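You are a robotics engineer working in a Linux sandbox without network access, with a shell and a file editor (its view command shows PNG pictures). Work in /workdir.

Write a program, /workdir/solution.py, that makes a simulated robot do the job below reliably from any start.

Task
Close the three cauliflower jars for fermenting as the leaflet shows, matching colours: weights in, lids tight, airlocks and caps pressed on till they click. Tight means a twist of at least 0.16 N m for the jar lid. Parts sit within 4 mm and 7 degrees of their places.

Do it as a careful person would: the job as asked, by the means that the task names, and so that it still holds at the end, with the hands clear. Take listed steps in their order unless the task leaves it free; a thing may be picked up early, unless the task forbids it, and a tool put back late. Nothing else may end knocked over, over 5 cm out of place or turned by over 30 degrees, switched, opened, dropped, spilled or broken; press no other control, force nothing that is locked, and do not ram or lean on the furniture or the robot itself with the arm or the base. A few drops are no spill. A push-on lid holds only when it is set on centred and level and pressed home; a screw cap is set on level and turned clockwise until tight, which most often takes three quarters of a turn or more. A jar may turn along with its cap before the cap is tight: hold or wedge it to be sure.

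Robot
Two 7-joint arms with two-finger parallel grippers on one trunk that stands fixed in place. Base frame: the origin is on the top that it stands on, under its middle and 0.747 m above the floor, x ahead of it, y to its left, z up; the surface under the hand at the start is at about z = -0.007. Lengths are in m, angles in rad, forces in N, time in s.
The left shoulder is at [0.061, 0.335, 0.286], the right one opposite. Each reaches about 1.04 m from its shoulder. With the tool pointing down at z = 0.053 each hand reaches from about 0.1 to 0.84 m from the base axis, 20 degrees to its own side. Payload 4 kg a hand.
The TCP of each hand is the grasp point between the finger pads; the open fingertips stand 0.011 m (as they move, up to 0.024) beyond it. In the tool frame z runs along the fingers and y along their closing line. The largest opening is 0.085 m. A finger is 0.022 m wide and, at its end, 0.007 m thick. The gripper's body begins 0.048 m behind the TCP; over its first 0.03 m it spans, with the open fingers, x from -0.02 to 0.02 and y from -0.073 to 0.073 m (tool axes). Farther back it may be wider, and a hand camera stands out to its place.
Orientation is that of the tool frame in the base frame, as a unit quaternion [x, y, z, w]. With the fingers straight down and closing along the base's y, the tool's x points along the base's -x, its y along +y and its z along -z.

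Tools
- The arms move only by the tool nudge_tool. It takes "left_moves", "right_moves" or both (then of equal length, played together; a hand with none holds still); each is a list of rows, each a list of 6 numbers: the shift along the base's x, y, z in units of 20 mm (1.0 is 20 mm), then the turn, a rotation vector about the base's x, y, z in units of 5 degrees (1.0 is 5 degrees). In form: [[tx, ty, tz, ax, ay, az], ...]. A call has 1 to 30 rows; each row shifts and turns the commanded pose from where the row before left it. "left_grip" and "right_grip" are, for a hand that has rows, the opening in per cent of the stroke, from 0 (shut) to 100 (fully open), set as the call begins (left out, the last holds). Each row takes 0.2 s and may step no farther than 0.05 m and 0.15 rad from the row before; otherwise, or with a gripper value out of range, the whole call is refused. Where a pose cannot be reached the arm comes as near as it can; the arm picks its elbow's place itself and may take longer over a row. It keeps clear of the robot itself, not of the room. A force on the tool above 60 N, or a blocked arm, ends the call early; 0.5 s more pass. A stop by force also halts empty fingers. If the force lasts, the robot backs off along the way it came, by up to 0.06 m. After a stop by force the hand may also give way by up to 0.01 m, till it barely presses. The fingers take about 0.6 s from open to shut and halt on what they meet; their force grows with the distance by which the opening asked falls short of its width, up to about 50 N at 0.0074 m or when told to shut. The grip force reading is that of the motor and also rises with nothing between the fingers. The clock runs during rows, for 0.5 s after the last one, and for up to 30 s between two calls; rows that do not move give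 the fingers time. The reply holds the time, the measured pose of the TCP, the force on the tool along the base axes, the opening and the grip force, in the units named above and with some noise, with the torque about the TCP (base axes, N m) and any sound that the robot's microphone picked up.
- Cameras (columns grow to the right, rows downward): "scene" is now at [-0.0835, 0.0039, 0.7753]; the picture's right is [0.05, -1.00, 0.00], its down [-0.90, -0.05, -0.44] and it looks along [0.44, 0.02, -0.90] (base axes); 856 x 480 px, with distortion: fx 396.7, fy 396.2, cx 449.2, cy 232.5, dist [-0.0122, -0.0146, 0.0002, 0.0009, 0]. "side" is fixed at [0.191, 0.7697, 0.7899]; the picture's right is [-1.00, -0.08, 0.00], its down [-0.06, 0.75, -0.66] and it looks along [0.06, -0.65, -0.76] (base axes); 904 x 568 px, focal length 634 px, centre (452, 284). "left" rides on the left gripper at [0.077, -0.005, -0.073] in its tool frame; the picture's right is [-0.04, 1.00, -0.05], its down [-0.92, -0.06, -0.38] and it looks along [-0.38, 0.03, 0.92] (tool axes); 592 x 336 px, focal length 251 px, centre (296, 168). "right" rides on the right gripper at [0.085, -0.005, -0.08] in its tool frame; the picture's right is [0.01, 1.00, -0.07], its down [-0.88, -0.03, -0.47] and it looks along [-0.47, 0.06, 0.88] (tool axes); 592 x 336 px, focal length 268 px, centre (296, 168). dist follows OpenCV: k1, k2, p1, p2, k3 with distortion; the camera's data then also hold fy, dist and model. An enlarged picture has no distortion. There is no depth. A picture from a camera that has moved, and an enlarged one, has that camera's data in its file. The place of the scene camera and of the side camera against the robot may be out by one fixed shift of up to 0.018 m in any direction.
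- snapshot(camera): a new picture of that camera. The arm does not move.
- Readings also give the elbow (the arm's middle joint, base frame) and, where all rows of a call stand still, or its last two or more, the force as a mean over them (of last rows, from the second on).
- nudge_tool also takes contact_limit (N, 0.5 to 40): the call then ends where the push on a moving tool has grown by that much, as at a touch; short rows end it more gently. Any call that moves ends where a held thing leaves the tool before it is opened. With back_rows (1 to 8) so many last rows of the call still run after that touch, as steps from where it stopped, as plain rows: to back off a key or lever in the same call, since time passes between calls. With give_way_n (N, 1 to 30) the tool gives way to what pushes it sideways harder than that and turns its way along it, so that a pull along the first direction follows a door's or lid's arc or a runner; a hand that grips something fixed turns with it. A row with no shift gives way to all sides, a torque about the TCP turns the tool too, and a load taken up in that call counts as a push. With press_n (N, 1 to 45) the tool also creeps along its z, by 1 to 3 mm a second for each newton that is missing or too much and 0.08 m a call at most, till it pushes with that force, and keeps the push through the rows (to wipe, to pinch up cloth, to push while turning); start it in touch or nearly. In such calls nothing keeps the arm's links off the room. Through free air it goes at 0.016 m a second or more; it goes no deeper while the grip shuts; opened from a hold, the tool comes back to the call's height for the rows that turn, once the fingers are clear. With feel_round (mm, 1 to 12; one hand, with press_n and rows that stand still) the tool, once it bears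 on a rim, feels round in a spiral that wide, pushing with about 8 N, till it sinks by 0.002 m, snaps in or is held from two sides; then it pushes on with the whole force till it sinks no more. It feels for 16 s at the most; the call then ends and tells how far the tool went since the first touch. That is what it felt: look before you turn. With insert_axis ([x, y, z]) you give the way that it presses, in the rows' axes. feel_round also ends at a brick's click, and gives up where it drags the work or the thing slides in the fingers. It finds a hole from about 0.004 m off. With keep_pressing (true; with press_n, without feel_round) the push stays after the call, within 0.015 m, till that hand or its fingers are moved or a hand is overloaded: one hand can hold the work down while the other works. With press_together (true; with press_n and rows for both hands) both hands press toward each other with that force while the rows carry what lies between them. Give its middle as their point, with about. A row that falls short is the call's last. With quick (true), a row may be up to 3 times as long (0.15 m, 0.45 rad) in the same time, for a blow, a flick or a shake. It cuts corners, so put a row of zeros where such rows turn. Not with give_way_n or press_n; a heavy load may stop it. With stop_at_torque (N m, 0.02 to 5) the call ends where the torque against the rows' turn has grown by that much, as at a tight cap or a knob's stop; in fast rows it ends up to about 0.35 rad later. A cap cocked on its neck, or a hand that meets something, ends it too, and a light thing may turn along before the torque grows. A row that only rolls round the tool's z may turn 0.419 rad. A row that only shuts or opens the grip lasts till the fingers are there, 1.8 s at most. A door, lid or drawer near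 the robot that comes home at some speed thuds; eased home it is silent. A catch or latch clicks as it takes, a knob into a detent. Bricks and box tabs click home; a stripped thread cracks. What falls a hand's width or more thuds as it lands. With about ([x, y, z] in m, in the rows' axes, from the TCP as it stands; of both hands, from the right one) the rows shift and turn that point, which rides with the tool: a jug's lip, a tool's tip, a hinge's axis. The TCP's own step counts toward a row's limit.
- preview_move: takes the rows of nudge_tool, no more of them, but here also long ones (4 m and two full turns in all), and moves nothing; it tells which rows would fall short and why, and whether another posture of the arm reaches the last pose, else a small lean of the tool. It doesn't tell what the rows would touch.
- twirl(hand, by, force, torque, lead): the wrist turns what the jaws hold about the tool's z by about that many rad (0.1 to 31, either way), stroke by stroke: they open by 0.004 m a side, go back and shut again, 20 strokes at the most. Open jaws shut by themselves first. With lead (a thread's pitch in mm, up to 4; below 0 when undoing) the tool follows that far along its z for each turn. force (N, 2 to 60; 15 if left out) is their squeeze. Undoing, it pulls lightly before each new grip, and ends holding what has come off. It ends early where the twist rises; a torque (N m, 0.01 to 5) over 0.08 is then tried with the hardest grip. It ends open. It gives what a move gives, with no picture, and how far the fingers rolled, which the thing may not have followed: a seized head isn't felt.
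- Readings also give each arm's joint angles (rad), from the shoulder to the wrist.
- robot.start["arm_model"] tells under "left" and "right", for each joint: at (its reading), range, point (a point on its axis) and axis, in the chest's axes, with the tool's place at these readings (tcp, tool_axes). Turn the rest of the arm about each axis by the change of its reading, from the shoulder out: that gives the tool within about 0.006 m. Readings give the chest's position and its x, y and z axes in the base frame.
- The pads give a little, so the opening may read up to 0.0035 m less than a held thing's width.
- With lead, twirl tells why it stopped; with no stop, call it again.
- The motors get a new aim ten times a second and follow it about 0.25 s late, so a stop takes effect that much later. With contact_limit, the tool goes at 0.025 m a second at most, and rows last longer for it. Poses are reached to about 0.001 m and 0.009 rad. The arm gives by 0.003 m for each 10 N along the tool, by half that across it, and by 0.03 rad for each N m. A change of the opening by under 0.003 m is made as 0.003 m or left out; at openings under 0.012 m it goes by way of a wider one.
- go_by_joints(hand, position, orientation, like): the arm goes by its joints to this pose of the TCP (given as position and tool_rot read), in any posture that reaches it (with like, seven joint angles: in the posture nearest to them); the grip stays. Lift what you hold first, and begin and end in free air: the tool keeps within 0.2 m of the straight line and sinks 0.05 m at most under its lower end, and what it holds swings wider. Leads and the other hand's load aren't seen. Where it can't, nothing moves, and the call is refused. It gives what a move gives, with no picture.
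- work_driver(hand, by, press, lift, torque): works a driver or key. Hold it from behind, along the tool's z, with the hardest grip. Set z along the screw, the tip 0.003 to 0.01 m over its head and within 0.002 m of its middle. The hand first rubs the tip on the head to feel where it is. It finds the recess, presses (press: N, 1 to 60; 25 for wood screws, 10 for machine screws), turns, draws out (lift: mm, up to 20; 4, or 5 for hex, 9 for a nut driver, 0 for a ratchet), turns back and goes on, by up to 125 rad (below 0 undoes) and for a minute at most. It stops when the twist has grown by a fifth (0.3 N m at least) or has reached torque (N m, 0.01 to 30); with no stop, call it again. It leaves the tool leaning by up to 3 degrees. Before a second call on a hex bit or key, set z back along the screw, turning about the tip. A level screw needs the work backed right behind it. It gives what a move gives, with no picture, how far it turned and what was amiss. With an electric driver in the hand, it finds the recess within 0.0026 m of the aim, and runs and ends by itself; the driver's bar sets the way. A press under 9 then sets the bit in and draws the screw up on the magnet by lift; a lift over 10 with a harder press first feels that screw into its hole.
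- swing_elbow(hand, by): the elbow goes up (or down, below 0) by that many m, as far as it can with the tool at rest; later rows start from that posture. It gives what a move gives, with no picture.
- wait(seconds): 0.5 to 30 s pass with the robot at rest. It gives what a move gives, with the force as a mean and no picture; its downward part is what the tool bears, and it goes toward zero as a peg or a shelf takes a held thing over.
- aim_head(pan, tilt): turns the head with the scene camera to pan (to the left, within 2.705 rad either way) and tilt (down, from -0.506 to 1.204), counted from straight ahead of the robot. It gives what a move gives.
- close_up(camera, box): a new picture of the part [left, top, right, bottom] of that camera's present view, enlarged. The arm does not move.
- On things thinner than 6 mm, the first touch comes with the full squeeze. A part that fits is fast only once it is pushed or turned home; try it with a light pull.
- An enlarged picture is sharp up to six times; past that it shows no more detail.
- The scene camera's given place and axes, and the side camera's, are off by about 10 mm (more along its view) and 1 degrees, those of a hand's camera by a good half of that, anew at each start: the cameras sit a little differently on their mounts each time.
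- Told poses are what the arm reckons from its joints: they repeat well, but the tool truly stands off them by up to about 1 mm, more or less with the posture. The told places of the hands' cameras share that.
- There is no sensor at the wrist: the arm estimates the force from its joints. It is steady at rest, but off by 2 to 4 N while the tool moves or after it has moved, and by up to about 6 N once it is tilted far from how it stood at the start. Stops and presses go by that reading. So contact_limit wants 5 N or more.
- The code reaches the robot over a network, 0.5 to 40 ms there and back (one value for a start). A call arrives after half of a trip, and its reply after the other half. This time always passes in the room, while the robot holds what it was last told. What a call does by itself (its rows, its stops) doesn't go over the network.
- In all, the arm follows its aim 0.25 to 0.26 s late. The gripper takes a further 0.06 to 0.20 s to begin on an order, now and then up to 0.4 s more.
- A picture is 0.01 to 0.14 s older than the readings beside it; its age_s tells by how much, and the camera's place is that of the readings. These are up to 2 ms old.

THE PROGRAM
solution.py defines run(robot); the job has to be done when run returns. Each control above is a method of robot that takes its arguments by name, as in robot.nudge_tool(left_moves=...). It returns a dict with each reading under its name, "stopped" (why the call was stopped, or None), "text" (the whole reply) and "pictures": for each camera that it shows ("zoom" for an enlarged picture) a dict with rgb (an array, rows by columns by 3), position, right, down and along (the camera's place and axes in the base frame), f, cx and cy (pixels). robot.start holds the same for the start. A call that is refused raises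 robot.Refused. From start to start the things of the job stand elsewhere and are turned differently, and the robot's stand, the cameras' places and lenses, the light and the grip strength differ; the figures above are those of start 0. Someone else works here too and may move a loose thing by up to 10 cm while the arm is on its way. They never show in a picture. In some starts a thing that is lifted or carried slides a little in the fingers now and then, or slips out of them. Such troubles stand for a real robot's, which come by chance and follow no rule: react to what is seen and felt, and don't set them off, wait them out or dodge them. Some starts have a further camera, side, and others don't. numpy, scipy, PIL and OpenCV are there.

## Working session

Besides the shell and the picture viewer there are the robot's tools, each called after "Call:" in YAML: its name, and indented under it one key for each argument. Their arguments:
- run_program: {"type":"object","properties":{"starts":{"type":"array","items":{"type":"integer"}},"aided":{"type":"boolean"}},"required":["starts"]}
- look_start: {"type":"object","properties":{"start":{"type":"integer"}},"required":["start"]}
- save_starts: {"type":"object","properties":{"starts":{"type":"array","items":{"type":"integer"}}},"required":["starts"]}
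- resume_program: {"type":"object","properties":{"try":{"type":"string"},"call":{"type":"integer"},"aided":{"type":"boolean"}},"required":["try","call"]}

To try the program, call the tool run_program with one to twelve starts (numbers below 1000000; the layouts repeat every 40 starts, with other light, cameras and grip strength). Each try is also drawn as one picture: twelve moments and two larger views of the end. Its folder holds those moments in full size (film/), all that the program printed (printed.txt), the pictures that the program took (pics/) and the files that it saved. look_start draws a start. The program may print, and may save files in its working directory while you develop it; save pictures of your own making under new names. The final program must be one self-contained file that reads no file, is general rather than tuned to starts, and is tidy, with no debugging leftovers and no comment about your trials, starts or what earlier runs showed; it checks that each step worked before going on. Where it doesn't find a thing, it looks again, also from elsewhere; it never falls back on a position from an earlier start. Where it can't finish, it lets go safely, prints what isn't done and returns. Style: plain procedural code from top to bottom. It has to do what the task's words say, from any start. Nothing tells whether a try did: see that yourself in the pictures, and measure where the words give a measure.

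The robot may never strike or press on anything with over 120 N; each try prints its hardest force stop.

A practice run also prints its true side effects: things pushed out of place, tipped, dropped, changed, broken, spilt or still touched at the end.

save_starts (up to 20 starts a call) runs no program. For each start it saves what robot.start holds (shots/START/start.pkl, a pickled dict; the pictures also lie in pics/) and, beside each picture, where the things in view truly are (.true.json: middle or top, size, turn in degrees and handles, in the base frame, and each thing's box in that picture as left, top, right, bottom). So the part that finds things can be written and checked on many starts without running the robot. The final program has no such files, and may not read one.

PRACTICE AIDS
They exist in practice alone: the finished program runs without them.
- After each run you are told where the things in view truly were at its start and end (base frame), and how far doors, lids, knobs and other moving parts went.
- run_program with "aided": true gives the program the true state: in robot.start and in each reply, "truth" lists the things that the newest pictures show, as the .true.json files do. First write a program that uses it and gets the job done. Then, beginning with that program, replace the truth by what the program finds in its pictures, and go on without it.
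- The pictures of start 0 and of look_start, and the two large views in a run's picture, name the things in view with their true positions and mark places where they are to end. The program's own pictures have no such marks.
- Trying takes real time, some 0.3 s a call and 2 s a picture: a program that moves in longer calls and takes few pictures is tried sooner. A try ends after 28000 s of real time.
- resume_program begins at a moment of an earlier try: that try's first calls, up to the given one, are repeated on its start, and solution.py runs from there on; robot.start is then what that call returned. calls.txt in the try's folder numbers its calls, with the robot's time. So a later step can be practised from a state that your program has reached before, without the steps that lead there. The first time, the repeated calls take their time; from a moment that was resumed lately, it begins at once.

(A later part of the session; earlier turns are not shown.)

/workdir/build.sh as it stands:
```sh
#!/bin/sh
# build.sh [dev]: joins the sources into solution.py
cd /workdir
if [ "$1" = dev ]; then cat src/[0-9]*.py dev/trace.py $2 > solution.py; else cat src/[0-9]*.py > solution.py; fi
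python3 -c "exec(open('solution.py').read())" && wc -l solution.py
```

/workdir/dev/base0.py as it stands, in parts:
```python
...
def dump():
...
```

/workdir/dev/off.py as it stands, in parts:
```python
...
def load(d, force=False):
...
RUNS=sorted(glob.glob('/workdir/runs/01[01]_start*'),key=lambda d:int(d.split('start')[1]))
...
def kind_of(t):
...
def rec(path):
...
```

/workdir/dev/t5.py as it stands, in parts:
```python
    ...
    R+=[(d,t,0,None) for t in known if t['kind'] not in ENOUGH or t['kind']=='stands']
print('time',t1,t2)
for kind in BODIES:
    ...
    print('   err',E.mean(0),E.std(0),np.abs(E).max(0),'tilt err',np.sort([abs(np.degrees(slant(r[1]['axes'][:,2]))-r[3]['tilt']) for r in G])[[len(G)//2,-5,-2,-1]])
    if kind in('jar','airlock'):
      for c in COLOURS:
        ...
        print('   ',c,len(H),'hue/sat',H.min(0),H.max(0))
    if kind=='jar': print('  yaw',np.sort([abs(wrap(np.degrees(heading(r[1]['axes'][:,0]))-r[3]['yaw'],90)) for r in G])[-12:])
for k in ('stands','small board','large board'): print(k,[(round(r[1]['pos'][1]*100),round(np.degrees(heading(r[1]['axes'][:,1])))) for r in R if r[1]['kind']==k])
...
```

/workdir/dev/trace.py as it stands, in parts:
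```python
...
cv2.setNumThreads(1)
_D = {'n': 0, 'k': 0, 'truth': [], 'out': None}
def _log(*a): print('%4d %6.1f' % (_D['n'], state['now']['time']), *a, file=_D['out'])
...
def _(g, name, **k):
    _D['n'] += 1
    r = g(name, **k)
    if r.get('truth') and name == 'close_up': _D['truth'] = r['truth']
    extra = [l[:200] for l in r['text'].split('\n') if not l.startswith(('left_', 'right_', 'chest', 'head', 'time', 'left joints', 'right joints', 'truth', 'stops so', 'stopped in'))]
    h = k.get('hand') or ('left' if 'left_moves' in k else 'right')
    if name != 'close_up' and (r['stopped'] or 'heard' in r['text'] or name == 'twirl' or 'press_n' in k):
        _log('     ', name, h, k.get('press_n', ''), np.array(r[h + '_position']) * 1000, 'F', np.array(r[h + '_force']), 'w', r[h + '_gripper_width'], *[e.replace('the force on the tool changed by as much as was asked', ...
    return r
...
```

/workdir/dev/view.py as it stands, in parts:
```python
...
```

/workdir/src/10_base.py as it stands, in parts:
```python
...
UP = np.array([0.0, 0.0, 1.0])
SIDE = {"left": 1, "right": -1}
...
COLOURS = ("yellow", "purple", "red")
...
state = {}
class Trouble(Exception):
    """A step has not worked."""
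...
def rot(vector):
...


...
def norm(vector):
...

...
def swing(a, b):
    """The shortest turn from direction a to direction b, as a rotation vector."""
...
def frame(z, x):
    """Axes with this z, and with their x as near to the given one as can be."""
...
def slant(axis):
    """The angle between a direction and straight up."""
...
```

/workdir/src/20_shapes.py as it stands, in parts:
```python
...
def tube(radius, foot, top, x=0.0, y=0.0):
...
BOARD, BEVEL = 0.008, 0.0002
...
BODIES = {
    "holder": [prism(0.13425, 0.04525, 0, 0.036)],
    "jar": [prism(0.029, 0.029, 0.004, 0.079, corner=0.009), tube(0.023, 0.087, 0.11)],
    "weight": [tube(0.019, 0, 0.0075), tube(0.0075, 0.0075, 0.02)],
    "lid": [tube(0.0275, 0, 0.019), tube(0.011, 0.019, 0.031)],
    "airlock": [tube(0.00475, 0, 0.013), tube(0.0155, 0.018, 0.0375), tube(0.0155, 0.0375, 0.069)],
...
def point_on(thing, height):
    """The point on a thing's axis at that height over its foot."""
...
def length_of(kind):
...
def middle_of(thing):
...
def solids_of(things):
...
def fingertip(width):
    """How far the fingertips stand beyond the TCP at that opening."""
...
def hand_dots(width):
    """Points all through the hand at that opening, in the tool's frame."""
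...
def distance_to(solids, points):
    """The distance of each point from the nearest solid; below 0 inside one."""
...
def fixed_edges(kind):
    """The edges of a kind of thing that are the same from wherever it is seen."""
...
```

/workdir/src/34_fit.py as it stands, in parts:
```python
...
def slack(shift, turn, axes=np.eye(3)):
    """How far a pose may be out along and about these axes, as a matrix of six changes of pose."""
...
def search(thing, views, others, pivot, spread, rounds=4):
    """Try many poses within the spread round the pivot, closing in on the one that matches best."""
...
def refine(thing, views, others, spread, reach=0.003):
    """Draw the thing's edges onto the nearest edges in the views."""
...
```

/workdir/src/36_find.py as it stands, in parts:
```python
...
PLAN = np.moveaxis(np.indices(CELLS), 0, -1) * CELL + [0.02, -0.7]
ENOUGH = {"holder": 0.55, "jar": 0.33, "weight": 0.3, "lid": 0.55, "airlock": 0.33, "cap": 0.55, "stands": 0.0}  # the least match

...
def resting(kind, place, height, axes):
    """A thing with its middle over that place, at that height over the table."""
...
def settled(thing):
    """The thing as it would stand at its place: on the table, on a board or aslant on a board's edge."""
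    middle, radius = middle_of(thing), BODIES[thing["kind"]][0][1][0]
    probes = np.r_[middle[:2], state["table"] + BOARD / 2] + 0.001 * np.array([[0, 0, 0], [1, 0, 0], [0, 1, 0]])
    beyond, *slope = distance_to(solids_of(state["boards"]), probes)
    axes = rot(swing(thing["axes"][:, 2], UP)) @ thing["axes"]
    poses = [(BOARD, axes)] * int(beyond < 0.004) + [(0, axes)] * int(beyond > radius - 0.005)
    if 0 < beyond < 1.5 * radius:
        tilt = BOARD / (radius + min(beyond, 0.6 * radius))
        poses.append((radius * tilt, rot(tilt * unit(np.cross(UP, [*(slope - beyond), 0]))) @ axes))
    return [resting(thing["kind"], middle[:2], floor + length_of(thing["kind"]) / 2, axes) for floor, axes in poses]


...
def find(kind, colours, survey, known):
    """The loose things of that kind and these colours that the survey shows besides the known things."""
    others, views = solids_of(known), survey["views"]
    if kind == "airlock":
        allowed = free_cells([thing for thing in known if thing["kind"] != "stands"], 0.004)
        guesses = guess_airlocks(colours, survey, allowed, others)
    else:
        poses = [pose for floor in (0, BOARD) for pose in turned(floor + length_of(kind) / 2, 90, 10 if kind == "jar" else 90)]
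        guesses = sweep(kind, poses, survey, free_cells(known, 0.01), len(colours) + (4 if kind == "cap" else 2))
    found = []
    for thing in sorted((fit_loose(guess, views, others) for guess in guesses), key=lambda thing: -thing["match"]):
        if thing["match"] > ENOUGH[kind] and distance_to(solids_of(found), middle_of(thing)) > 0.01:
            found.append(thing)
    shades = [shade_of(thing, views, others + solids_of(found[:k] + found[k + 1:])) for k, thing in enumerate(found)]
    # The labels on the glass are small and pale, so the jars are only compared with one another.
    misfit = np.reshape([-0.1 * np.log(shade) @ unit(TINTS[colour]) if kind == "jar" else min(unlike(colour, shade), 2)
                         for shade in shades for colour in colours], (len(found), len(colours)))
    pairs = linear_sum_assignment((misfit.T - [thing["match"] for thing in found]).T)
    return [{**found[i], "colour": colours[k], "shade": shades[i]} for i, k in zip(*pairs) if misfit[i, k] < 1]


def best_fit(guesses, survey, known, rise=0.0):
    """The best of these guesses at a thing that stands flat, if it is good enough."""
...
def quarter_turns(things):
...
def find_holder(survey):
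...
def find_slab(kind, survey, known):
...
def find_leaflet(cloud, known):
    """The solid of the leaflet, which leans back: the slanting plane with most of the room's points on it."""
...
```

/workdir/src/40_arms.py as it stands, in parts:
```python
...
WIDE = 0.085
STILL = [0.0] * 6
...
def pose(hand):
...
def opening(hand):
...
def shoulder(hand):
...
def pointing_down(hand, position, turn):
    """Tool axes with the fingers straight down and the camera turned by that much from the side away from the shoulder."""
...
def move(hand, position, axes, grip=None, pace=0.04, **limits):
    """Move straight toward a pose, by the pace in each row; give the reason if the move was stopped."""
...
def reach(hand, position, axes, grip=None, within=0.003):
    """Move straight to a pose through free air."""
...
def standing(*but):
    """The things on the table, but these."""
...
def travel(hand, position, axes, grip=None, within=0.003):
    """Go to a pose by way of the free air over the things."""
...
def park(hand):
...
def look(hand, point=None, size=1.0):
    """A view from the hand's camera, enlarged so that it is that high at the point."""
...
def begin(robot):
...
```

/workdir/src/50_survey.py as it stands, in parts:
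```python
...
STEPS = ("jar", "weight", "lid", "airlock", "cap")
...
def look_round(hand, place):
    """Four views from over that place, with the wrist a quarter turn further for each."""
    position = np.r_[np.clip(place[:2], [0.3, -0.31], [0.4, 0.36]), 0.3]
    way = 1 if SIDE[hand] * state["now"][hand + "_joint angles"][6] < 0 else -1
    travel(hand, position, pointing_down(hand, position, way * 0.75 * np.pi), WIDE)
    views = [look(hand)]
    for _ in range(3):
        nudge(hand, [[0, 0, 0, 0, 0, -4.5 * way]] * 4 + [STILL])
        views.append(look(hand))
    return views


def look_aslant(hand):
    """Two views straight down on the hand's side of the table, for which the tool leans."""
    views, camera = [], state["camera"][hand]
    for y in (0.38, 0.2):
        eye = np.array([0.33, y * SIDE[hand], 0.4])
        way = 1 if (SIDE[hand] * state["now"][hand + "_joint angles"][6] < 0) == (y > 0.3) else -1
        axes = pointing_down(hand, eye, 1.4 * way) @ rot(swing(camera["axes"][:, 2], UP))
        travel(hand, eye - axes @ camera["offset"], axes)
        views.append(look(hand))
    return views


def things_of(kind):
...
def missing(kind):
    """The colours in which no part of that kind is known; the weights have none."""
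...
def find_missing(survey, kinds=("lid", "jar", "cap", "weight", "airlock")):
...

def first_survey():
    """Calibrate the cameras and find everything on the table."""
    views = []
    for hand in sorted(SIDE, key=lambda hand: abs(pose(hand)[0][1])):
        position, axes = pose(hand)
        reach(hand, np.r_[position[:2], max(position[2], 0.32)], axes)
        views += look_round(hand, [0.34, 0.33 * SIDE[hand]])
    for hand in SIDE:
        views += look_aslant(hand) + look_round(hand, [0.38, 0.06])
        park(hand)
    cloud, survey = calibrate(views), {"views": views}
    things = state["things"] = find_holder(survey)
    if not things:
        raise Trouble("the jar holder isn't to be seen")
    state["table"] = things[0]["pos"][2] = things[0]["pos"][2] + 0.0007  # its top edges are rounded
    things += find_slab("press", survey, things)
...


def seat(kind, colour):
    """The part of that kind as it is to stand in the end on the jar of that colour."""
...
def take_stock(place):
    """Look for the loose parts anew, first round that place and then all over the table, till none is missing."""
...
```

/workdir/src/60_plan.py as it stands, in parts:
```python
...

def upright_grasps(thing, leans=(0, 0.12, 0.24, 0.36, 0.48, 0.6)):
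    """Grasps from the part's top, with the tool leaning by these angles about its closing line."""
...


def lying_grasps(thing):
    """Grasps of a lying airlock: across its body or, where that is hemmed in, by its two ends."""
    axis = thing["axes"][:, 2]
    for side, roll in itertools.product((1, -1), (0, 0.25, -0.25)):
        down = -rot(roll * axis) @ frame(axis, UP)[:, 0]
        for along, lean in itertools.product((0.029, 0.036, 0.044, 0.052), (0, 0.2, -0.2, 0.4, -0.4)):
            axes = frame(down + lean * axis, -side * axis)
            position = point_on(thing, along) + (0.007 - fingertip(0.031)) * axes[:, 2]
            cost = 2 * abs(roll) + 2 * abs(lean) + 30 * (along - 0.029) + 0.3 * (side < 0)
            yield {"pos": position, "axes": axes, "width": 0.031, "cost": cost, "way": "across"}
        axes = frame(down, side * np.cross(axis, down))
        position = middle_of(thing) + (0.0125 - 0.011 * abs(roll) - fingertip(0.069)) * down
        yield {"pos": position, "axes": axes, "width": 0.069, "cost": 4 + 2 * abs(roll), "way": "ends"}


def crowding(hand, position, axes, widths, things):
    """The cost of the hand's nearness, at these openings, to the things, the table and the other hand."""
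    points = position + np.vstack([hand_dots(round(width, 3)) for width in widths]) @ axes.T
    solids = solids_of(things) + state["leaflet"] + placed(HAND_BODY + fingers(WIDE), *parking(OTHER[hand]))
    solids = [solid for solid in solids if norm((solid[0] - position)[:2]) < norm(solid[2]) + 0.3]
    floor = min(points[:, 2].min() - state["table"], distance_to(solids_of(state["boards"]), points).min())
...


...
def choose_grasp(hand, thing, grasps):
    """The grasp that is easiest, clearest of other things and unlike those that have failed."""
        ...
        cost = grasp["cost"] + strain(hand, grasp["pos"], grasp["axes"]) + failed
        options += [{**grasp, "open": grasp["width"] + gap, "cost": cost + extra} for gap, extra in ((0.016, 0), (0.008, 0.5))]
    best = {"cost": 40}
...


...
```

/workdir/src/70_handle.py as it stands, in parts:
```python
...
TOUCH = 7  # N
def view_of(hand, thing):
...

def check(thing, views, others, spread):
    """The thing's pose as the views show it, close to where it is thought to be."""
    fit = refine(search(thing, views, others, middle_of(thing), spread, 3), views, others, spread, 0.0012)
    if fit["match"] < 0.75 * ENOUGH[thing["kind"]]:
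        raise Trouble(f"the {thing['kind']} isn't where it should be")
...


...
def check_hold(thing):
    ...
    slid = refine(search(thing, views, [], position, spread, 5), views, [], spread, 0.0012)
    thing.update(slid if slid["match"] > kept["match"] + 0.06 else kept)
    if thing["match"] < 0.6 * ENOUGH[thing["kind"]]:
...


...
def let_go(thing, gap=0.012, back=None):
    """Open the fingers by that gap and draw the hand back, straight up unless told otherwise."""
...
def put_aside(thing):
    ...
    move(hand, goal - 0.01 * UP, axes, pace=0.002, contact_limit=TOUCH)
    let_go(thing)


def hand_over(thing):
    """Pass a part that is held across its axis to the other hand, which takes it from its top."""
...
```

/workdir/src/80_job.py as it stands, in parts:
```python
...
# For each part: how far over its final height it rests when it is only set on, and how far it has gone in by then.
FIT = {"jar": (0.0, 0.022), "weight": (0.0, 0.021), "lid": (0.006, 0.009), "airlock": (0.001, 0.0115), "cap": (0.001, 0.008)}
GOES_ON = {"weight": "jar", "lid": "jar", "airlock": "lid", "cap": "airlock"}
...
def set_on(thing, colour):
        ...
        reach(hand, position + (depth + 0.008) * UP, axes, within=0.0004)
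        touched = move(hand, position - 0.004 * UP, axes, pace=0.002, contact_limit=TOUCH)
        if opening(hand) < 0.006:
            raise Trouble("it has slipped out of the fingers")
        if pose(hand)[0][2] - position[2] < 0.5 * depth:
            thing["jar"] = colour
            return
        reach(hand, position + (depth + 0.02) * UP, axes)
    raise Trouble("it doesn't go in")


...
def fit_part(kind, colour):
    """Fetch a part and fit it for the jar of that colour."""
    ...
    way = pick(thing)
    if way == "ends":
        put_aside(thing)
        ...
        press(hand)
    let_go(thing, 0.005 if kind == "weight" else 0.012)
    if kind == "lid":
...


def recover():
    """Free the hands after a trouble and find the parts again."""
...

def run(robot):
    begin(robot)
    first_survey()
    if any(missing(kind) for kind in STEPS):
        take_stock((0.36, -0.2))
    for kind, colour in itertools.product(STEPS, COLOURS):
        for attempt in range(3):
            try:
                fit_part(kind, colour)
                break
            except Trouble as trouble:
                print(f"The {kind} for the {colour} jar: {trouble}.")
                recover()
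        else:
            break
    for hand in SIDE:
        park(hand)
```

View /workdir/tmp/a.png

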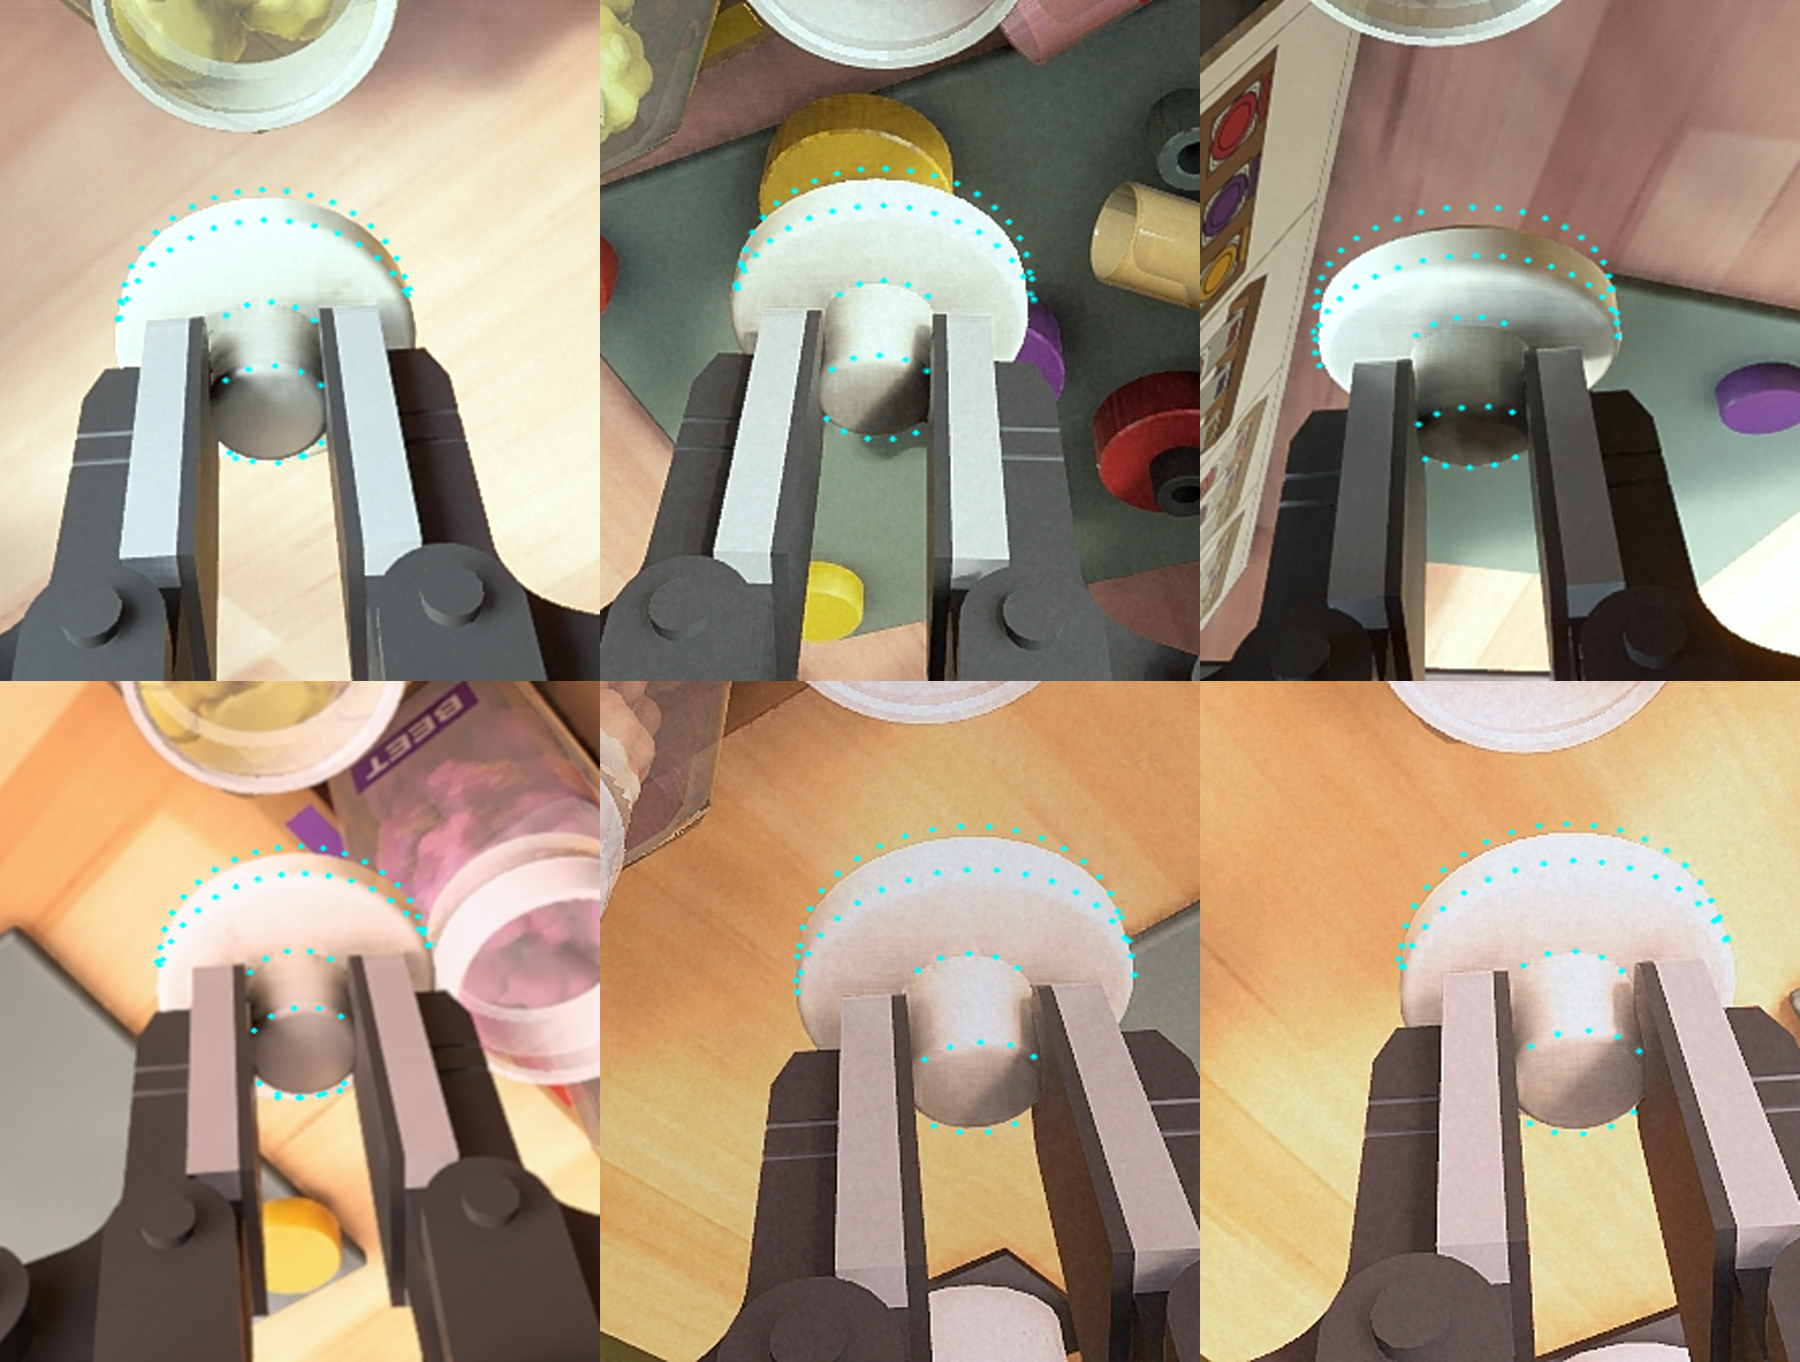

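```bash
cd /workdir && cat > dev/t11.py <<'EOF'
exec(open('/workdir/dev/off.py').read())
from scipy.optimize import minimize
kind=sys.argv[1]
D=[]
for p in sorted(glob.glob('/workdir/runs/%s*/v*_hold.pkl'%sys.argv[2])+glob.glob('/workdir/runs/%s*/v*_check.pkl'%sys.argv[2])):
    d=pickle.load(open(p,'rb'))
    if d['thing']['kind']!=kind or d['fit'] is None: continue
    d=rec(p); t=d['thing']
    x=min([x for x in d['truth'] if kind_of(x)==t['kind']],key=lambda x:norm(x['centre']-middle_of(t)))
    if x['tilt']>0 or norm(x['centre']-middle_of(t))>0.004: continue
    t={**t,'axes':rot(swing(t['axes'][:,2],UP))@t['axes']}; t['pos']=np.array(x['centre'])-UP*length_of(kind)/2
    D.append((t,d['views'],d['others']))
D=D[::1+len(D)//24]
print(len(D))
def setp(p):
    global BEVEL
    p=np.array(p)*1e-3; BEVEL=max(p[0],1e-4)
    if kind=='weight': BODIES[kind]=[tube(p[1],0,p[2]),tube(p[3],p[2],0.02)]
    if kind=='lid': BODIES[kind]=[tube(p[1],0,p[2]),tube(p[3],p[2],0.031)]
    if kind=='cap': BODIES[kind]=[tube(p[1],0,p[2])]
    fixed_edges.cache_clear()
p=np.array({'weight':[0.2,19,7.5,7.5],'lid':[0.2,27.5,19,11],'cap':[.2,19,13]}[kind])
def score(p):
    setp(p); F=[refine(t,v,o,slack([0.001,0.001,0.0003],0.0),0.0015) for t,v,o in D]; score.F=F
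    return np.mean([f['match'] for f in F])
best=score(p); print(p,best)
for step in (0.4,0.2,0.2):
    for i in range(len(p)):
        for s in (1,-1):
            while True:
                q=p.copy(); q[i]+=s*step; b=score(q)
                if b<=best+0.001: break
                p,best=q,b
    print(p,best)
score(p); print(np.array([np.r_[(f['pos']-t['pos'])*1000,f['match']] for f,(t,_,_) in zip(score.F,D)]).round(2))
EOF
export OMP_NUM_THREADS=1 OPENBLAS_NUM_THREADS=1; python3 dev/t11.py weight 012 & python3 dev/t11.py lid 012 > tmp/l.txt; wait; cat tmp/l.txt
```

```text
10
[ 0.2 19.   7.5  7.5] 0.5479054120033371
[ 0.2 19.   6.7  6.7] 0.6085634797527683
[ 0.2 19.   6.3  6.7] 0.6182817530113469
[ 0.2 19.   6.3  6.7] 0.6182817530113469
[[-1.02 -0.31  0.11  0.61]
 [-0.8   0.87  0.06  0.53]
 [-0.97 -0.33  0.12  0.71]
 [-1.05 -0.66  0.1   0.58]
 [-0.45 -0.36  0.1   0.73]
 [-0.59  1.03  0.06  0.54]
 [-0.64 -0.45  0.12  0.71]
 [-0.15 -0.54  0.03  0.57]
 [ 0.1  -0.07  0.08  0.65]
 [-0.3  -0.25  0.01  0.56]]
14
[ 0.2 27.5 19.  11. ] 0.7903501534587952
[ 0.2 27.9 17.8 11. ] 0.8834881968063061
[ 0.2 28.1 17.8 11. ] 0.8849133412664367
[ 0.2 28.1 17.8 11. ] 0.8849133412664367
[[ 0.14 -0.08 -0.05  0.93]
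 [-0.59  0.45 -0.18  0.82]
 [-0.99  0.11 -0.11  0.82]
 [-0.83  1.17  0.06  0.88]
 [-1.32  0.57 -0.06  0.87]
 [-1.22  0.68 -0.08  0.9 ]
 [-1.18  0.12  0.05  0.9 ]
 [-0.5  -0.05 -0.15  0.89]
 [-0.88  1.09 -0.19  0.88]
 [-0.1  -0.12  0.02  0.91]
 [-0.25  0.42  0.01  0.94]
 [ 0.28 -0.37  0.02  0.87]
 [-0.78 -0.04  0.02  0.92]
 [-0.01 -0.3  -0.11  0.86]]
```

```bash
cd /workdir && python3 - <<'EOF'
import re
def sub(path, old, new, n=1):
    s=open(path).read(); assert s.count(old)>=1,(path,old); open(path,'w').write(s.replace(old,new) if n==0 else s.replace(old,new,n))
sub('src/36_find.py','''    return [resting(thing["kind"], middle[:2], floor + length_of(thing["kind"]) / 2, axes) for floor, axes in poses]''',
'''    poses = [resting(thing["kind"], middle[:2], floor + length_of(thing["kind"]) / 2, axes) for floor, axes in poses]
    return [{**thing, "pos": pose["pos"], "axes": pose["axes"]} for pose in poses]''')
sub('src/36_find.py',''', "shade": shades[i]}''','}')
s=open('src/50_survey.py').read()
a=s.index('    travel(hand, position, pointing_down(hand, position, way * 0.75'); b=s.index('    return views',a)
s=s[:a]+'''    views = []
    for turn in (0.75, 0.25, -0.25, -0.75):
        travel(hand, position, pointing_down(hand, position, way * turn * np.pi), WIDE)
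        views.append(look(hand))
'''+s[b:]
s=s.replace('travel(hand, eye - axes @ camera["offset"], axes)','travel(hand, eye - axes @ camera["offset"], axes, WIDE)')
open('src/50_survey.py','w').write(s)
s=open('src/60_plan.py').read()
a=s.index('def lying_grasps'); b=s.index('def crowding')
s=s[:a]+'''def lying_grasps(thing):
    """Grasps of a lying airlock across its body; and others, good only to move it, for where it is hemmed in."""
    axis = thing["axes"][:, 2]
    for side, roll in itertools.product((1, -1), (0, 0.25, -0.25, 0.5, -0.5)):
        down = -rot(roll * axis) @ frame(axis, UP)[:, 0]
        for along, lean in itertools.product((0.029, 0.036, 0.044, 0.054, 0.066), (0, 0.2, -0.2, 0.4, -0.4)):
            axes = frame(down + lean * axis, -side * axis)
            position = point_on(thing, along) + (0.006 - fingertip(0.031)) * axes[:, 2]
            cost = 2 * abs(roll) + 2 * abs(lean) + 30 * (along - 0.029) + 0.3 * (side < 0) + 3 * (along > 0.05)
            yield {"pos": position, "axes": axes, "width": 0.031, "cost": cost, "way": "across" if along < 0.05 else "to move"}
        aside = np.cross(axis, down)
        for low, high in itertools.product((0, 0.008, -0.008), (0.006, -0.006, 0.016, -0.016)):
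            foot, top = thing["pos"] + low * aside, point_on(thing, 0.069) + high * aside
            axes = frame(down, side * np.cross(top - foot, down))
            position = (foot + top) / 2 + (0.006 - fingertip(0.07)) * down
            cost = 3 + 2 * abs(roll) + 50 * (abs(low) + abs(high - low))
            yield {"pos": position, "axes": axes, "width": 0.07, "cost": cost, "way": "to move"}


'''+s[b:]
s=s.replace('"open": grasp["width"] + gap,','"open": min(grasp["width"] + gap, WIDE),')
open('src/60_plan.py','w').write(s)
sub('src/80_job.py','way == "ends"','way == "to move"')
EOF
cat > dev/t12.py <<'EOF'
exec(open('/workdir/dev/off.py').read())
np.set_printoptions(precision=3)
def setup(d):
    known,T,_,_=pickle.load(open(d+'/found.pkl','rb'))
    state.clear(); state.update(things=[t for t in known if 'board' not in t['kind']],boards=[t for t in known if 'board' in t['kind']],leaflet=[],now={h+'_joint angles':[0]*7 for h in SIDE},
      camera={h:{'offset':np.array([0.08,-0.005,-0.076])} for h in SIDE}); state['table']=things_of('holder')[0]['pos'][2]+0.0007
def gap(g,t):
    P=g['pos']+np.vstack([hand_dots(round(w,3)) for w in (g['width'],g['open'])])@g['axes'].T
    return distance_to(solids_of(standing(t)),P).min()*1000
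if __name__=='__main__':
  for d in RUNS:
    setup(d); out=[]
    for kind,colour in itertools.product(STEPS,COLOURS):
        c=[t for t in things_of(kind) if t['colour'] in (colour,None) and not t.get('jar')]
        if not c: continue
        t=c[0]; hand='left' if t['pos'][1]>0 else 'right'; t0=time.time()
        try:
            g=choose_grasp(hand,t,upright_grasps(t) if slant(t['axes'][:,2])<0.8 else lying_grasps(t))
            if g['cost']>2.0: out.append('%s-%s %s c%.1f gap%.1f lean%.0f (%.1fs)'%(kind,colour[0],g['way'],g['cost'],gap(g,t),np.degrees(slant(-g['axes'][:,2])),time.time()-t0))
        except Trouble: out.append('%s-%s NONE'%(kind,colour))
        t.update(seat(kind,colour),jar=colour,colour=t['colour'])
    print(d[-7:],' | '.join(out))
EOF
export OMP_NUM_THREADS=1 OPENBLAS_NUM_THREADS=1; python3 dev/t12.py
```

```text
_start0 weight-r upright c14.7 gap-0.6 lean34 (0.2s) | cap-p upright c2.0 gap7.2 lean21 (0.2s)
_start1 weight-p upright c16.7 gap-1.3 lean34 (0.1s)
_start2 weight-red NONE | airlock-r to move c3.4 gap29.0 lean2 (0.4s) | cap-p upright c2.5 gap7.8 lean21 (0.1s)
_start3 airlock-p to move c3.4 gap15.7 lean0 (0.7s)
_start4 airlock-y to move c3.5 gap25.2 lean1 (1.1s)
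_start5 weight-y upright c12.7 gap0.2 lean34 (0.3s) | airlock-p to move c3.7 gap11.3 lean2 (0.6s)
_start6 
_start7 
_start8 airlock-p across c2.9 gap4.1 lean14 (0.6s)
_start9 weight-r upright c10.7 gap0.3 lean34 (0.2s) | cap-p upright c2.3 gap4.8 lean28 (0.3s) | cap-r upright c2.5 gap8.3 lean21 (0.3s)
start10 airlock-p to move c4.4 gap7.1 lean1 (1.0s) | airlock-r to move c4.2 gap12.6 lean14 (1.1s) | cap-y upright c3.1 gap6.6 lean28 (0.1s)
start11 lid-p upright c2.4 gap4.5 lean28 (1.0s)
start12 airlock-p to move c3.6 gap13.6 lean0 (0.5s)
start13 airlock-r to move c4.4 gap7.0 lean1 (0.7s)
start14 airlock-y to move c3.7 gap11.4 lean2 (0.7s) | airlock-r to move c4.4 gap21.6 lean1 (0.5s)
start15 airlock-y to move c3.5 gap12.4 lean3 (0.6s)
start16 
start17 
start18 weight-y upright c9.2 gap0.7 lean28 (0.3s) | airlock-r to move c4.8 gap9.6 lean14 (0.5s) | cap-y upright c2.3 gap4.8 lean14 (0.2s)
start19 airlock-r to move c3.4 gap21.6 lean0 (0.4s)
```

```bash
cd /workdir && cat > dev/t13.py <<'EOF'
__name__='x'; exec(open('/workdir/dev/t12.py').read())
for d in RUNS:
    setup(d)
    for t in things_of('jar'): t.update(seat('jar',t['colour']),jar=t['colour'])
    for t in things_of('weight')+things_of('cap')+things_of('lid'):
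        hand='left' if t['pos'][1]>0 else 'right'; r=norm((t['pos']-shoulder(hand))[:2])
        if r<0.17:
            print(d[-7:],t['kind'],t['pos'],'r %.3f tilt %.0f'%(r,np.degrees(slant(t['axes'][:,2]))),t['axes'][:,2],[(o['kind'],(o['pos']-t['pos'])[:2].round(3)) for o in standing(t) if norm(o['pos']-t['pos'])<0.075])
EOF
python3 dev/t13.py
```

```text
_start0 weight [0.186 0.329 0.   ] r 0.126 tilt 0 [ 0. -0.  1.] []
_start0 weight [ 0.194 -0.344  0.   ] r 0.134 tilt 0 [-0. -0.  1.] []
_start0 cap [0.188 0.415 0.   ] r 0.154 tilt 0 [ 0. -0.  1.] []
_start1 weight [ 0.176 -0.358  0.002] r 0.119 tilt 0 [0. 0. 1.] []
_start2 weight [ 0.179  0.33  -0.003] r 0.119 tilt 13 [-0.221 -0.031  0.975] [('weight', array([0.072, 0.012]))]
_start2 cap [ 0.206 -0.251 -0.001] r 0.166 tilt 0 [ 0. -0.  1.] []
_start3 weight [ 0.199 -0.355 -0.001] r 0.141 tilt 0 [ 0. -0.  1.] []
_start3 cap [ 0.176 -0.281 -0.001] r 0.126 tilt 0 [-0. -0.  1.] []
_start4 cap [0.196 0.231 0.005] r 0.168 tilt 0 [ 0. -0.  1.] []
_start8 weight [ 0.192  0.3   -0.   ] r 0.136 tilt 0 [-0. -0.  1.] [('weight', array([0.035, 0.055]))]
_start8 weight [ 0.227  0.354 -0.   ] r 0.169 tilt 0 [-0.  0.  1.] [('weight', array([-0.035, -0.055]))]
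_start9 weight [ 0.212 -0.403  0.002] r 0.168 tilt 0 [-0. -0.  1.] []
start10 cap [ 0.166 -0.27  -0.001] r 0.122 tilt 0 [ 0. -0.  1.] []
start12 weight [0.191 0.312 0.007] r 0.133 tilt 0 [-0.  0.  1.] [('cap', array([ 0.071, -0.019])), ('weight', array([-0.007,  0.055]))]
start12 weight [0.185 0.367 0.007] r 0.130 tilt 0 [0. 0. 1.] [('weight', array([ 0.007, -0.055]))]
start14 weight [0.18  0.352 0.005] r 0.122 tilt 0 [ 0. -0.  1.] [('cap', array([ 0.018, -0.058])), ('cap', array([0.008, 0.055]))]
start14 weight [ 0.161 -0.293  0.005] r 0.108 tilt 0 [ 0. -0.  1.] [('cap', array([ 0.007, -0.056]))]
start14 cap [0.198 0.294 0.005] r 0.142 tilt 0 [0. 0. 1.] [('weight', array([-0.018,  0.058]))]
start14 cap [0.188 0.407 0.005] r 0.149 tilt 0 [ 0. -0.  1.] [('weight', array([-0.008, -0.055]))]
start14 cap [ 0.169 -0.349  0.005] r 0.110 tilt 0 [ 0. -0.  1.] [('lid', array([ 0.067, -0.014])), ('weight', array([-0.007,  0.056]))]
start15 weight [ 0.153 -0.279 -0.001] r 0.106 tilt 0 [-0. -0.  1.] [('cap', array([0.008, 0.062]))]
start15 weight [ 0.154  0.239 -0.001] r 0.131 tilt 0 [-0. -0.  1.] [('cap', array([0.027, 0.048]))]
start15 cap [ 0.181  0.287 -0.001] r 0.128 tilt 0 [-0.  0.  1.] [('weight', array([-0.027, -0.048]))]
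start15 cap [ 0.16  -0.217 -0.001] r 0.151 tilt 0 [-0. -0.  1.] [('weight', array([-0.008, -0.062]))]
start15 cap [ 0.148 -0.383 -0.001] r 0.103 tilt 0 [-0. -0.  1.] []
start16 weight [ 0.209 -0.266  0.008] r 0.162 tilt 0 [-0. -0.  1.] []
start16 cap [0.229 0.317 0.008] r 0.169 tilt 0 [ 0. -0.  1.] []
start17 cap [ 0.211 -0.312 -0.001] r 0.153 tilt 0 [-0.  0.  1.] [('weight', array([0.018, 0.072]))]
start18 weight [0.195 0.275 0.006] r 0.146 tilt 0 [0. 0. 1.] []
```

```bash
cd /workdir && cat > dev/t13.py <<'EOF'
__name__='x'; exec(open('/workdir/dev/t12.py').read())
for k in (0,1,2,5,9,18):
    d=RUNS[k]; setup(d)
    for t in things_of('jar'): t.update(seat('jar',t['colour']),jar=t['colour'])
    for t in things_of('weight'):
        hand='left' if t['pos'][1]>0 else 'right'
        try: g=choose_grasp(hand,t,upright_grasps(t))
        except Trouble: print(k,'NONE',t['pos'],t['axes'][:,2]); continue
        if g['cost']<3: continue
        L=np.vstack([hand_dots(round(w,3)) for w in (g['width'],g['open'])]); P=g['pos']+L@g['axes'].T
        print(k,t['pos'],t['axes'][:,2],g['axes'][:,2],g['axes'][:,0],[(o['kind'],o['pos'],L[distance_to(solids_of([o]),P).argmin()]) for o in standing(t) if distance_to(solids_of([o]),P).min()<0.004])
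EOF
python3 dev/t13.py
```

```text
0 [ 0.194 -0.344  0.   ] [-0. -0.  1.] [-0.488  0.284 -0.825] [ 0.713 -0.416 -0.565] [('stands', array([ 0.296, -0.265, -0.008]), array([0.011, 0.007, 0.019]))]
1 [ 0.176 -0.358  0.002] [0. 0. 1.] [-0.565 -0.    -0.825] [ 0.825  0.    -0.565] [('stands', array([ 0.288, -0.279, -0.006]), array([0.011, 0.007, 0.019]))]
2 NONE [ 0.179  0.33  -0.003] [-0.221 -0.031  0.975]
5 [ 0.245 -0.361  0.004] [-0. -0.  1.] [-0.147 -0.545 -0.825] [ 0.216  0.797 -0.565] [('stands', array([ 0.351, -0.271, -0.004]), array([ 0.011, -0.007,  0.019]))]
9 [ 0.212 -0.403  0.002] [-0. -0.  1.] [-0.281 -0.49  -0.825] [ 0.411  0.716 -0.565] [('stands', array([ 0.304, -0.347, -0.006]), array([-0.005, -0.007,  0.025]))]
18 [ 0.246 -0.344  0.006] [ 0. -0.  1.] [-0.4   -0.231 -0.887] [ 0.769  0.443 -0.462] [('stands', array([ 0.322, -0.269, -0.002]), array([-0.011,  0.007,  0.025]))]
```

```bash
cd /workdir && cat > dev/ed.py <<'EOF'
def sub(path, old, new, n=1):
    path='/workdir/src/'+path if '/' not in path else path
    s=open(path).read(); assert s.count(old)>=1,(path,old); open(path,'w').write(s.replace(old,new) if n==0 else s.replace(old,new,n))
def redef(path, name, new):
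    """replace a top-level function"""
    import re
    path='/workdir/src/'+path; s=open(path).read(); a=s.index('def %s('%name)
    m=re.search(r'\n\n\n(?=\S)',s[a:]); b=a+m.start()+1 if m else len(s)
    open(path,'w').write(s[:a]+new.strip('\n')+'\n'+s[b:] if new else s[:a]+s[b:].lstrip('\n'))
EOF
python3 - <<'EOF'
exec(open('/workdir/dev/ed.py').read())
sub('60_plan.py','leans=(0, 0.12, 0.24, 0.36, 0.48, 0.6)','leans=np.arange(0, 0.9, 0.12)')
redef('50_survey.py','first_survey','''
def first_views():
    """Views of the whole table from both hands."""
    views = []
    for hand in sorted(SIDE, key=lambda hand: abs(pose(hand)[0][1])):
        position, axes = pose(hand)
        reach(hand, np.r_[position[:2], max(position[2], 0.32)], axes)
        views += look_round(hand, [0.34, 0.33 * SIDE[hand]])
    for hand in SIDE:
        views += look_aslant(hand) + look_round(hand, [0.38, 0.06])
        park(hand)
    return views


def find_all(views):
    """Calibrate the cameras and find everything on the table."""
    cloud, survey = calibrate(views), {"views": views}
    things = state["things"] = find_holder(survey)
    if not things:
        raise Trouble("the jar holder isn't to be seen")
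    state["table"] = things[0]["pos"][2] = things[0]["pos"][2] + 0.0007  # its top edges are rounded
    things += find_slab("press", survey, things)
    state["boards"] = []
    for kind in ("large board", "small board"):
        state["boards"] += find_slab(kind, survey, things + state["boards"])
    find_missing(survey, ("lid", "jar", "cap", "weight"))
    stands = [{**board, "kind": "stands"} for board in state["boards"] if board["kind"] == "large board"]
    things += best_fit(quarter_turns(stands), survey, things)
    find_missing(survey, ("airlock",))
    state["leaflet"] = find_leaflet(cloud, things)
''')
sub('80_job.py','first_survey()','find_all(first_views())')
EOF
cat > dev/t4.py <<'EOF'
exec(open('/workdir/dev/off.py').read())
cv2.setNumThreads(1)
for d in RUNS[int(sys.argv[1])::2]:
    V,cloud,T=load(d); state['table']=-0.005; t0=time.time()
    calibrate=lambda v:cloud
    find_all(V)
    pickle.dump((state['things']+state['boards'],T,time.time()-t0,state['leaflet']),open(d+'/found.pkl','wb'))
EOF
python3 - <<'EOF'
exec(open('/workdir/dev/ed.py').read())
s=open('/workdir/dev/t5.py').read()
a=s.index("    if kind in('jar','airlock')"); b=s.index("    if kind=='jar': print")
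open('/workdir/dev/t5.py','w').write((s[:a]+s[b:]).replace("print('time',t1,t2)","print('time',t1)"))
sub('/workdir/dev/t12.py',"known,T,_,_=","known,T,_,leaflet=");sub('/workdir/dev/t12.py',"leaflet=[]","leaflet=leaflet");sub('/workdir/dev/t12.py',"+0.0007","")
EOF
export OMP_NUM_THREADS=1 OPENBLAS_NUM_THREADS=1; python3 dev/t4.py 0 & python3 dev/t4.py 1; wait; python3 dev/t5.py; python3 dev/t12.py
```

```text
MISS /workdir/runs/010_start10 pickle weight [0.201, 0.459, 0.006] 19 0.107
time 16.09737277030945
holder 20 match [0.82 0.83 0.83 0.83 0.86 0.89]
   err [ 0.25  0.14 -0.05] [0.53 0.6  0.5 ] [1.16 1.05 1.02] tilt err [0. 0. 0. 0.]
jar 60 match [0.41 0.46 0.47 0.5  0.62 0.72]
   err [-0.08  0.   -0.01] [0.76 0.84 0.54] [2.13 3.27 1.42] tilt err [0.   0.   3.85 4.3 ]
  yaw [0.88 0.89 0.96 1.07 1.72 1.88 2.22 2.29 3.5  3.68 4.36 5.89]
weight 59 match [0.62 0.64 0.66 0.66 0.76 0.85]
   err [ 0.19  0.15 -0.02] [0.76 0.8  0.58] [2.5  2.37 1.91] tilt err [0.   0.   2.92 2.97]
lid 60 match [0.79 0.8  0.85 0.85 0.9  0.95]
   err [ 0.03  0.02 -0.  ] [0.61 0.48 0.61] [1.53 1.19 1.22] tilt err [0.  0.  0.  0.4]
airlock 60 match [0.38 0.38 0.39 0.39 0.51 0.74]
   err [ 0.05  0.1  -0.47] [0.65 0.59 0.76] [1.61 1.48 2.33] tilt err [0.79 2.18 2.41 2.42]
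cap 60 match [0.73 0.75 0.81 0.83 0.9  0.96]
   err [0.32 0.23 0.12] [0.66 0.75 0.49] [1.93 2.07 1.07] tilt err [0.   0.   1.09 2.16]
small board 20 match [0.44 0.51 0.59 0.62 0.67 0.8 ]
large board 20 match [0.64 0.71 0.71 0.71 0.76 0.85]
stands 20 match [0.28 0.37 0.4  0.46 0.62 0.72]
press 20 match [0.53 0.54 0.56 0.56 0.6  0.68]
stands [(-27, 1), (-28, -7), (-17, -8), (-29, -1), (-27, 2), (-27, -10), (-36, 5), (-22, -8), (-29, -2), (-35, -10), (-19, -3), (-29, 10), (-27, 6), (-23, 5), (-28, -1), (-29, -2), (-33, 11), (-24, 1), (-27, -1), (-33, 4)]
small board [(33, 96), (30, -95), (43, 97), (32, -99), (33, -98), (28, 92), (25, -95), (37, -97), (27, 112), (24, -104), (41, -104), (27, 94), (31, 104), (37, 90), (31, -92), (31, -95), (23, -95), (38, 91), (33, 97), (27, -93)]
large board [(-27, 91), (-28, -97), (-17, -98), (-29, 89), (-27, 92), (-27, -100), (-36, 95), (-22, -98), (-29, -92), (-35, -100), (-19, -94), (-29, 100), (-27, 96), (-23, 95), (-28, -91), (-29, -92), (-33, 101), (-24, 91), (-27, 89), (-33, 94)]
_start0 [-0.1  0.3 -0.6] [ 0.1  0.  -1.4] |_start1 [ 0.2  0.6 -0.8] [-0.1  0.3 -0.9] |_start2 [-1.  -1.7  0.8] [ 0.2 -0.9 -0.1] |_start3 [ 0.8 -0.2  0.5] [ 0.5 -0.1 -0.1] |_start4 [-0.2  0.5  0.7] [-0.5  0.7  0.6] |_start5 [ 0.2 -0.2  0.3] [ 0.1 -0.4 -0. ] |_start6 [-0.1 -0.3 -0.3] [-0.7 -0.6 -0.4] |_start7 [ 0.2 -0.5  0.3] [-0.1  0.2  0.4] |_start8 [-1.2 -0.3 -0.1] [ 0.5  0.4 -0.6] |_start9 [ 0.9 -0.4 -0.2] [ 0.6 -0.3  0.1] |start10 [-0.7 -0.5  0.2] [-0.2  0.7  0.2] |start11 [0. 0. 1.] [0.  0.9 0.3] |start12 [ 0.5  0.1 -0.3] [-0.   0.3 -0.2] |start13 [-0.7  0.1  0.6] [-0.2  0.4  1. ] |start14 [ 0.2  0.3 -0.2] [ 0.6  0.5 -0. ] |start15 [ 0.6 -0.2 -0.2] [-0.7  0.3 -0.4] |start16 [ 0.4  0.  -0.2] [ 1.2 -0.4  0.1] |start17 [ 0.1  1.1 -0.5] [ 1.1  0.4 -0.9] |start18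 [ 0.9  1.1 -0.3] [ 0.4  0.2 -0.7] |start19 [ 0.1  0.7 -0.1] [-0.5  0.1 -0.1] |_start0 
_start1 airlock-y to move c3.4 gap17.2 lean1 (1.0s) | airlock-p to move c4.8 gap10.3 lean14 (1.0s)
_start2 airlock-y to move c4.6 gap6.4 lean0 (1.2s) | airlock-r to move c3.4 gap12.7 lean2 (0.5s)
_start3 airlock-p to move c3.4 gap14.2 lean0 (0.7s)
_start4 airlock-y to move c3.5 gap24.0 lean1 (1.1s)
_start5 airlock-y across c3.8 gap2.5 lean14 (0.6s) | airlock-p to move c3.7 gap11.5 lean2 (0.6s)
_start6 
_start7 
_start8 airlock-y to move c3.4 gap18.7 lean1 (0.9s) | airlock-p across c3.0 gap3.9 lean14 (0.6s) | airlock-r to move c3.4 gap13.7 lean0 (0.6s)
_start9 airlock-r to move c3.5 gap23.1 lean2 (0.4s)
start10 weight-r upright c19.4 gap-2.6 lean25 (2.6s) | airlock-p to move c4.4 gap7.3 lean1 (1.1s) | airlock-r to move c4.2 gap12.6 lean14 (1.2s)
start11 lid-p upright c2.3 gap4.1 lean14 (1.0s)
start12 airlock-p to move c3.6 gap12.3 lean0 (0.5s)
start13 airlock-r to move c4.4 gap7.2 lean1 (0.7s)
start14 airlock-y to move c3.5 gap13.4 lean1 (0.7s) | airlock-r to move c4.4 gap21.7 lean1 (0.6s)
start15 airlock-y to move c3.5 gap12.5 lean2 (0.6s)
start16 
start17 
start18 airlock-p to move c3.3 gap22.4 lean2 (0.9s) | airlock-r to move c4.8 gap9.5 lean14 (0.5s)
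start19 airlock-r to move c3.4 gap21.6 lean0 (0.4s)
```

```bash
cd /workdir && python3 - <<'EOF'
exec(open('/workdir/dev/ed.py').read())
sub('80_job.py','"weight": (0.0, 0.021)','"weight": (0.012, 0.009)')
sub('80_job.py','''        touched = move(hand, position - 0.004 * UP, axes, pace=0.002, contact_limit=TOUCH)
        if opening(hand) < 0.006:
            raise Trouble("it has slipped out of the fingers")
        if pose(hand)[0][2] - position[2] < 0.5 * depth:
            thing["jar"] = colour
            return
''','''        touched = move(hand, position - (0.003 if kind == "weight" else 0.008) * UP, axes, pace=0.002, contact_limit=TOUCH)
        if opening(hand) < 0.006:
            raise Trouble("it has slipped out of the fingers")
        if pose(hand)[0][2] - position[2] < 0.5 * depth:
            if kind == "weight":  # fingers that open inside the neck would jam there
                reach(hand, position, axes, within=0.001)
            elif not touched:
                raise Trouble("nothing bears it")
            thing["jar"] = colour
            return
''')
sub('80_job.py','let_go(thing, 0.005 if kind == "weight" else 0.012)','''let_go(thing)
    if kind in ("jar", "weight"):
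        thing.update(pos=np.r_[thing["pos"][:2], seat(kind, colour)["pos"][2]], axes=seat(kind, colour)["axes"])
        check(thing, [view_of(hand, thing)], solids_of(things_of("holder")), slack([0.002, 0.002, 0], 0), 0.0)''')
sub('70_handle.py','def check(thing, views, others, spread):','def check(thing, views, others, spread, share=1.0):')
sub('70_handle.py','0.75 * ENOUGH','share * ENOUGH')
sub('70_handle.py','kept["match"] + 0.06','kept["match"] + 0.15')
sub('36_find.py','"jar": 0.33, "weight": 0.3,','"jar": 0.36, "weight": 0.36,')
redef('80_job.py','run','''
def run(robot):
    begin(robot)
    left = list(itertools.product(STEPS, COLOURS))
    try:
        find_all(first_views())
        if any(missing(kind) for kind in STEPS):
            take_stock((0.36, -0.2))
        for kind, colour in list(left):
            for attempt in range(3):
                try:
                    fit_part(kind, colour)
                    left.remove((kind, colour))
                    break
                except Trouble as trouble:
                    print(f"The {kind} for the {colour} jar: {trouble}.")
                    recover()
            else:
                break
        for hand in SIDE:
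            park(hand)
    except (Trouble, robot.Refused) as trouble:
        print(f"Stopped: {trouble}.")
    if left:
        print("Not done:", ", ".join(f"{colour} {kind}" for kind, colour in left))
''')
sub('/workdir/dev/trace.py',"""    if name != 'close_up' and (""","""    if name != 'close_up':
        m = np.sum(k.get(h + '_moves', [STILL]), 0) * [20, 20, 20, 5, 5, 5]
        print(_D['n'], '%.1f' % r['time'], name[:5], h, m, {a: b for a, b in k.items() if a.endswith(('grip', 'limit', '_n'))}, '->', np.array(r[h + '_position']) * 1000, 'F', np.array(r[h + '_force']), 'w', r[h + '_gripper_width'], 'j3', r[h + '_joint angles'][2], r['stopped'] or '', file=_D['all'])
    if r['stopped'] and 'as much as was asked' in r['stopped'] and not extra: return r
    if name != 'close_up' and (""")
sub('/workdir/dev/trace.py',"'w', r[h + '_gripper_width'], *[e","'w', r[h + '_gripper_width'], r['stopped'] or '', *[e")
sub('/workdir/dev/trace.py',"_D = {'n': 0,","_D = {'all': open('all.txt', 'w', buffering=1), 'n': 0,")
sub('/workdir/dev/trace.py',"'stops so', ","'stops so', 'hardest press', 'stopped:', ")
EOF
./build.sh dev
```

```text
1464 solution.py
```

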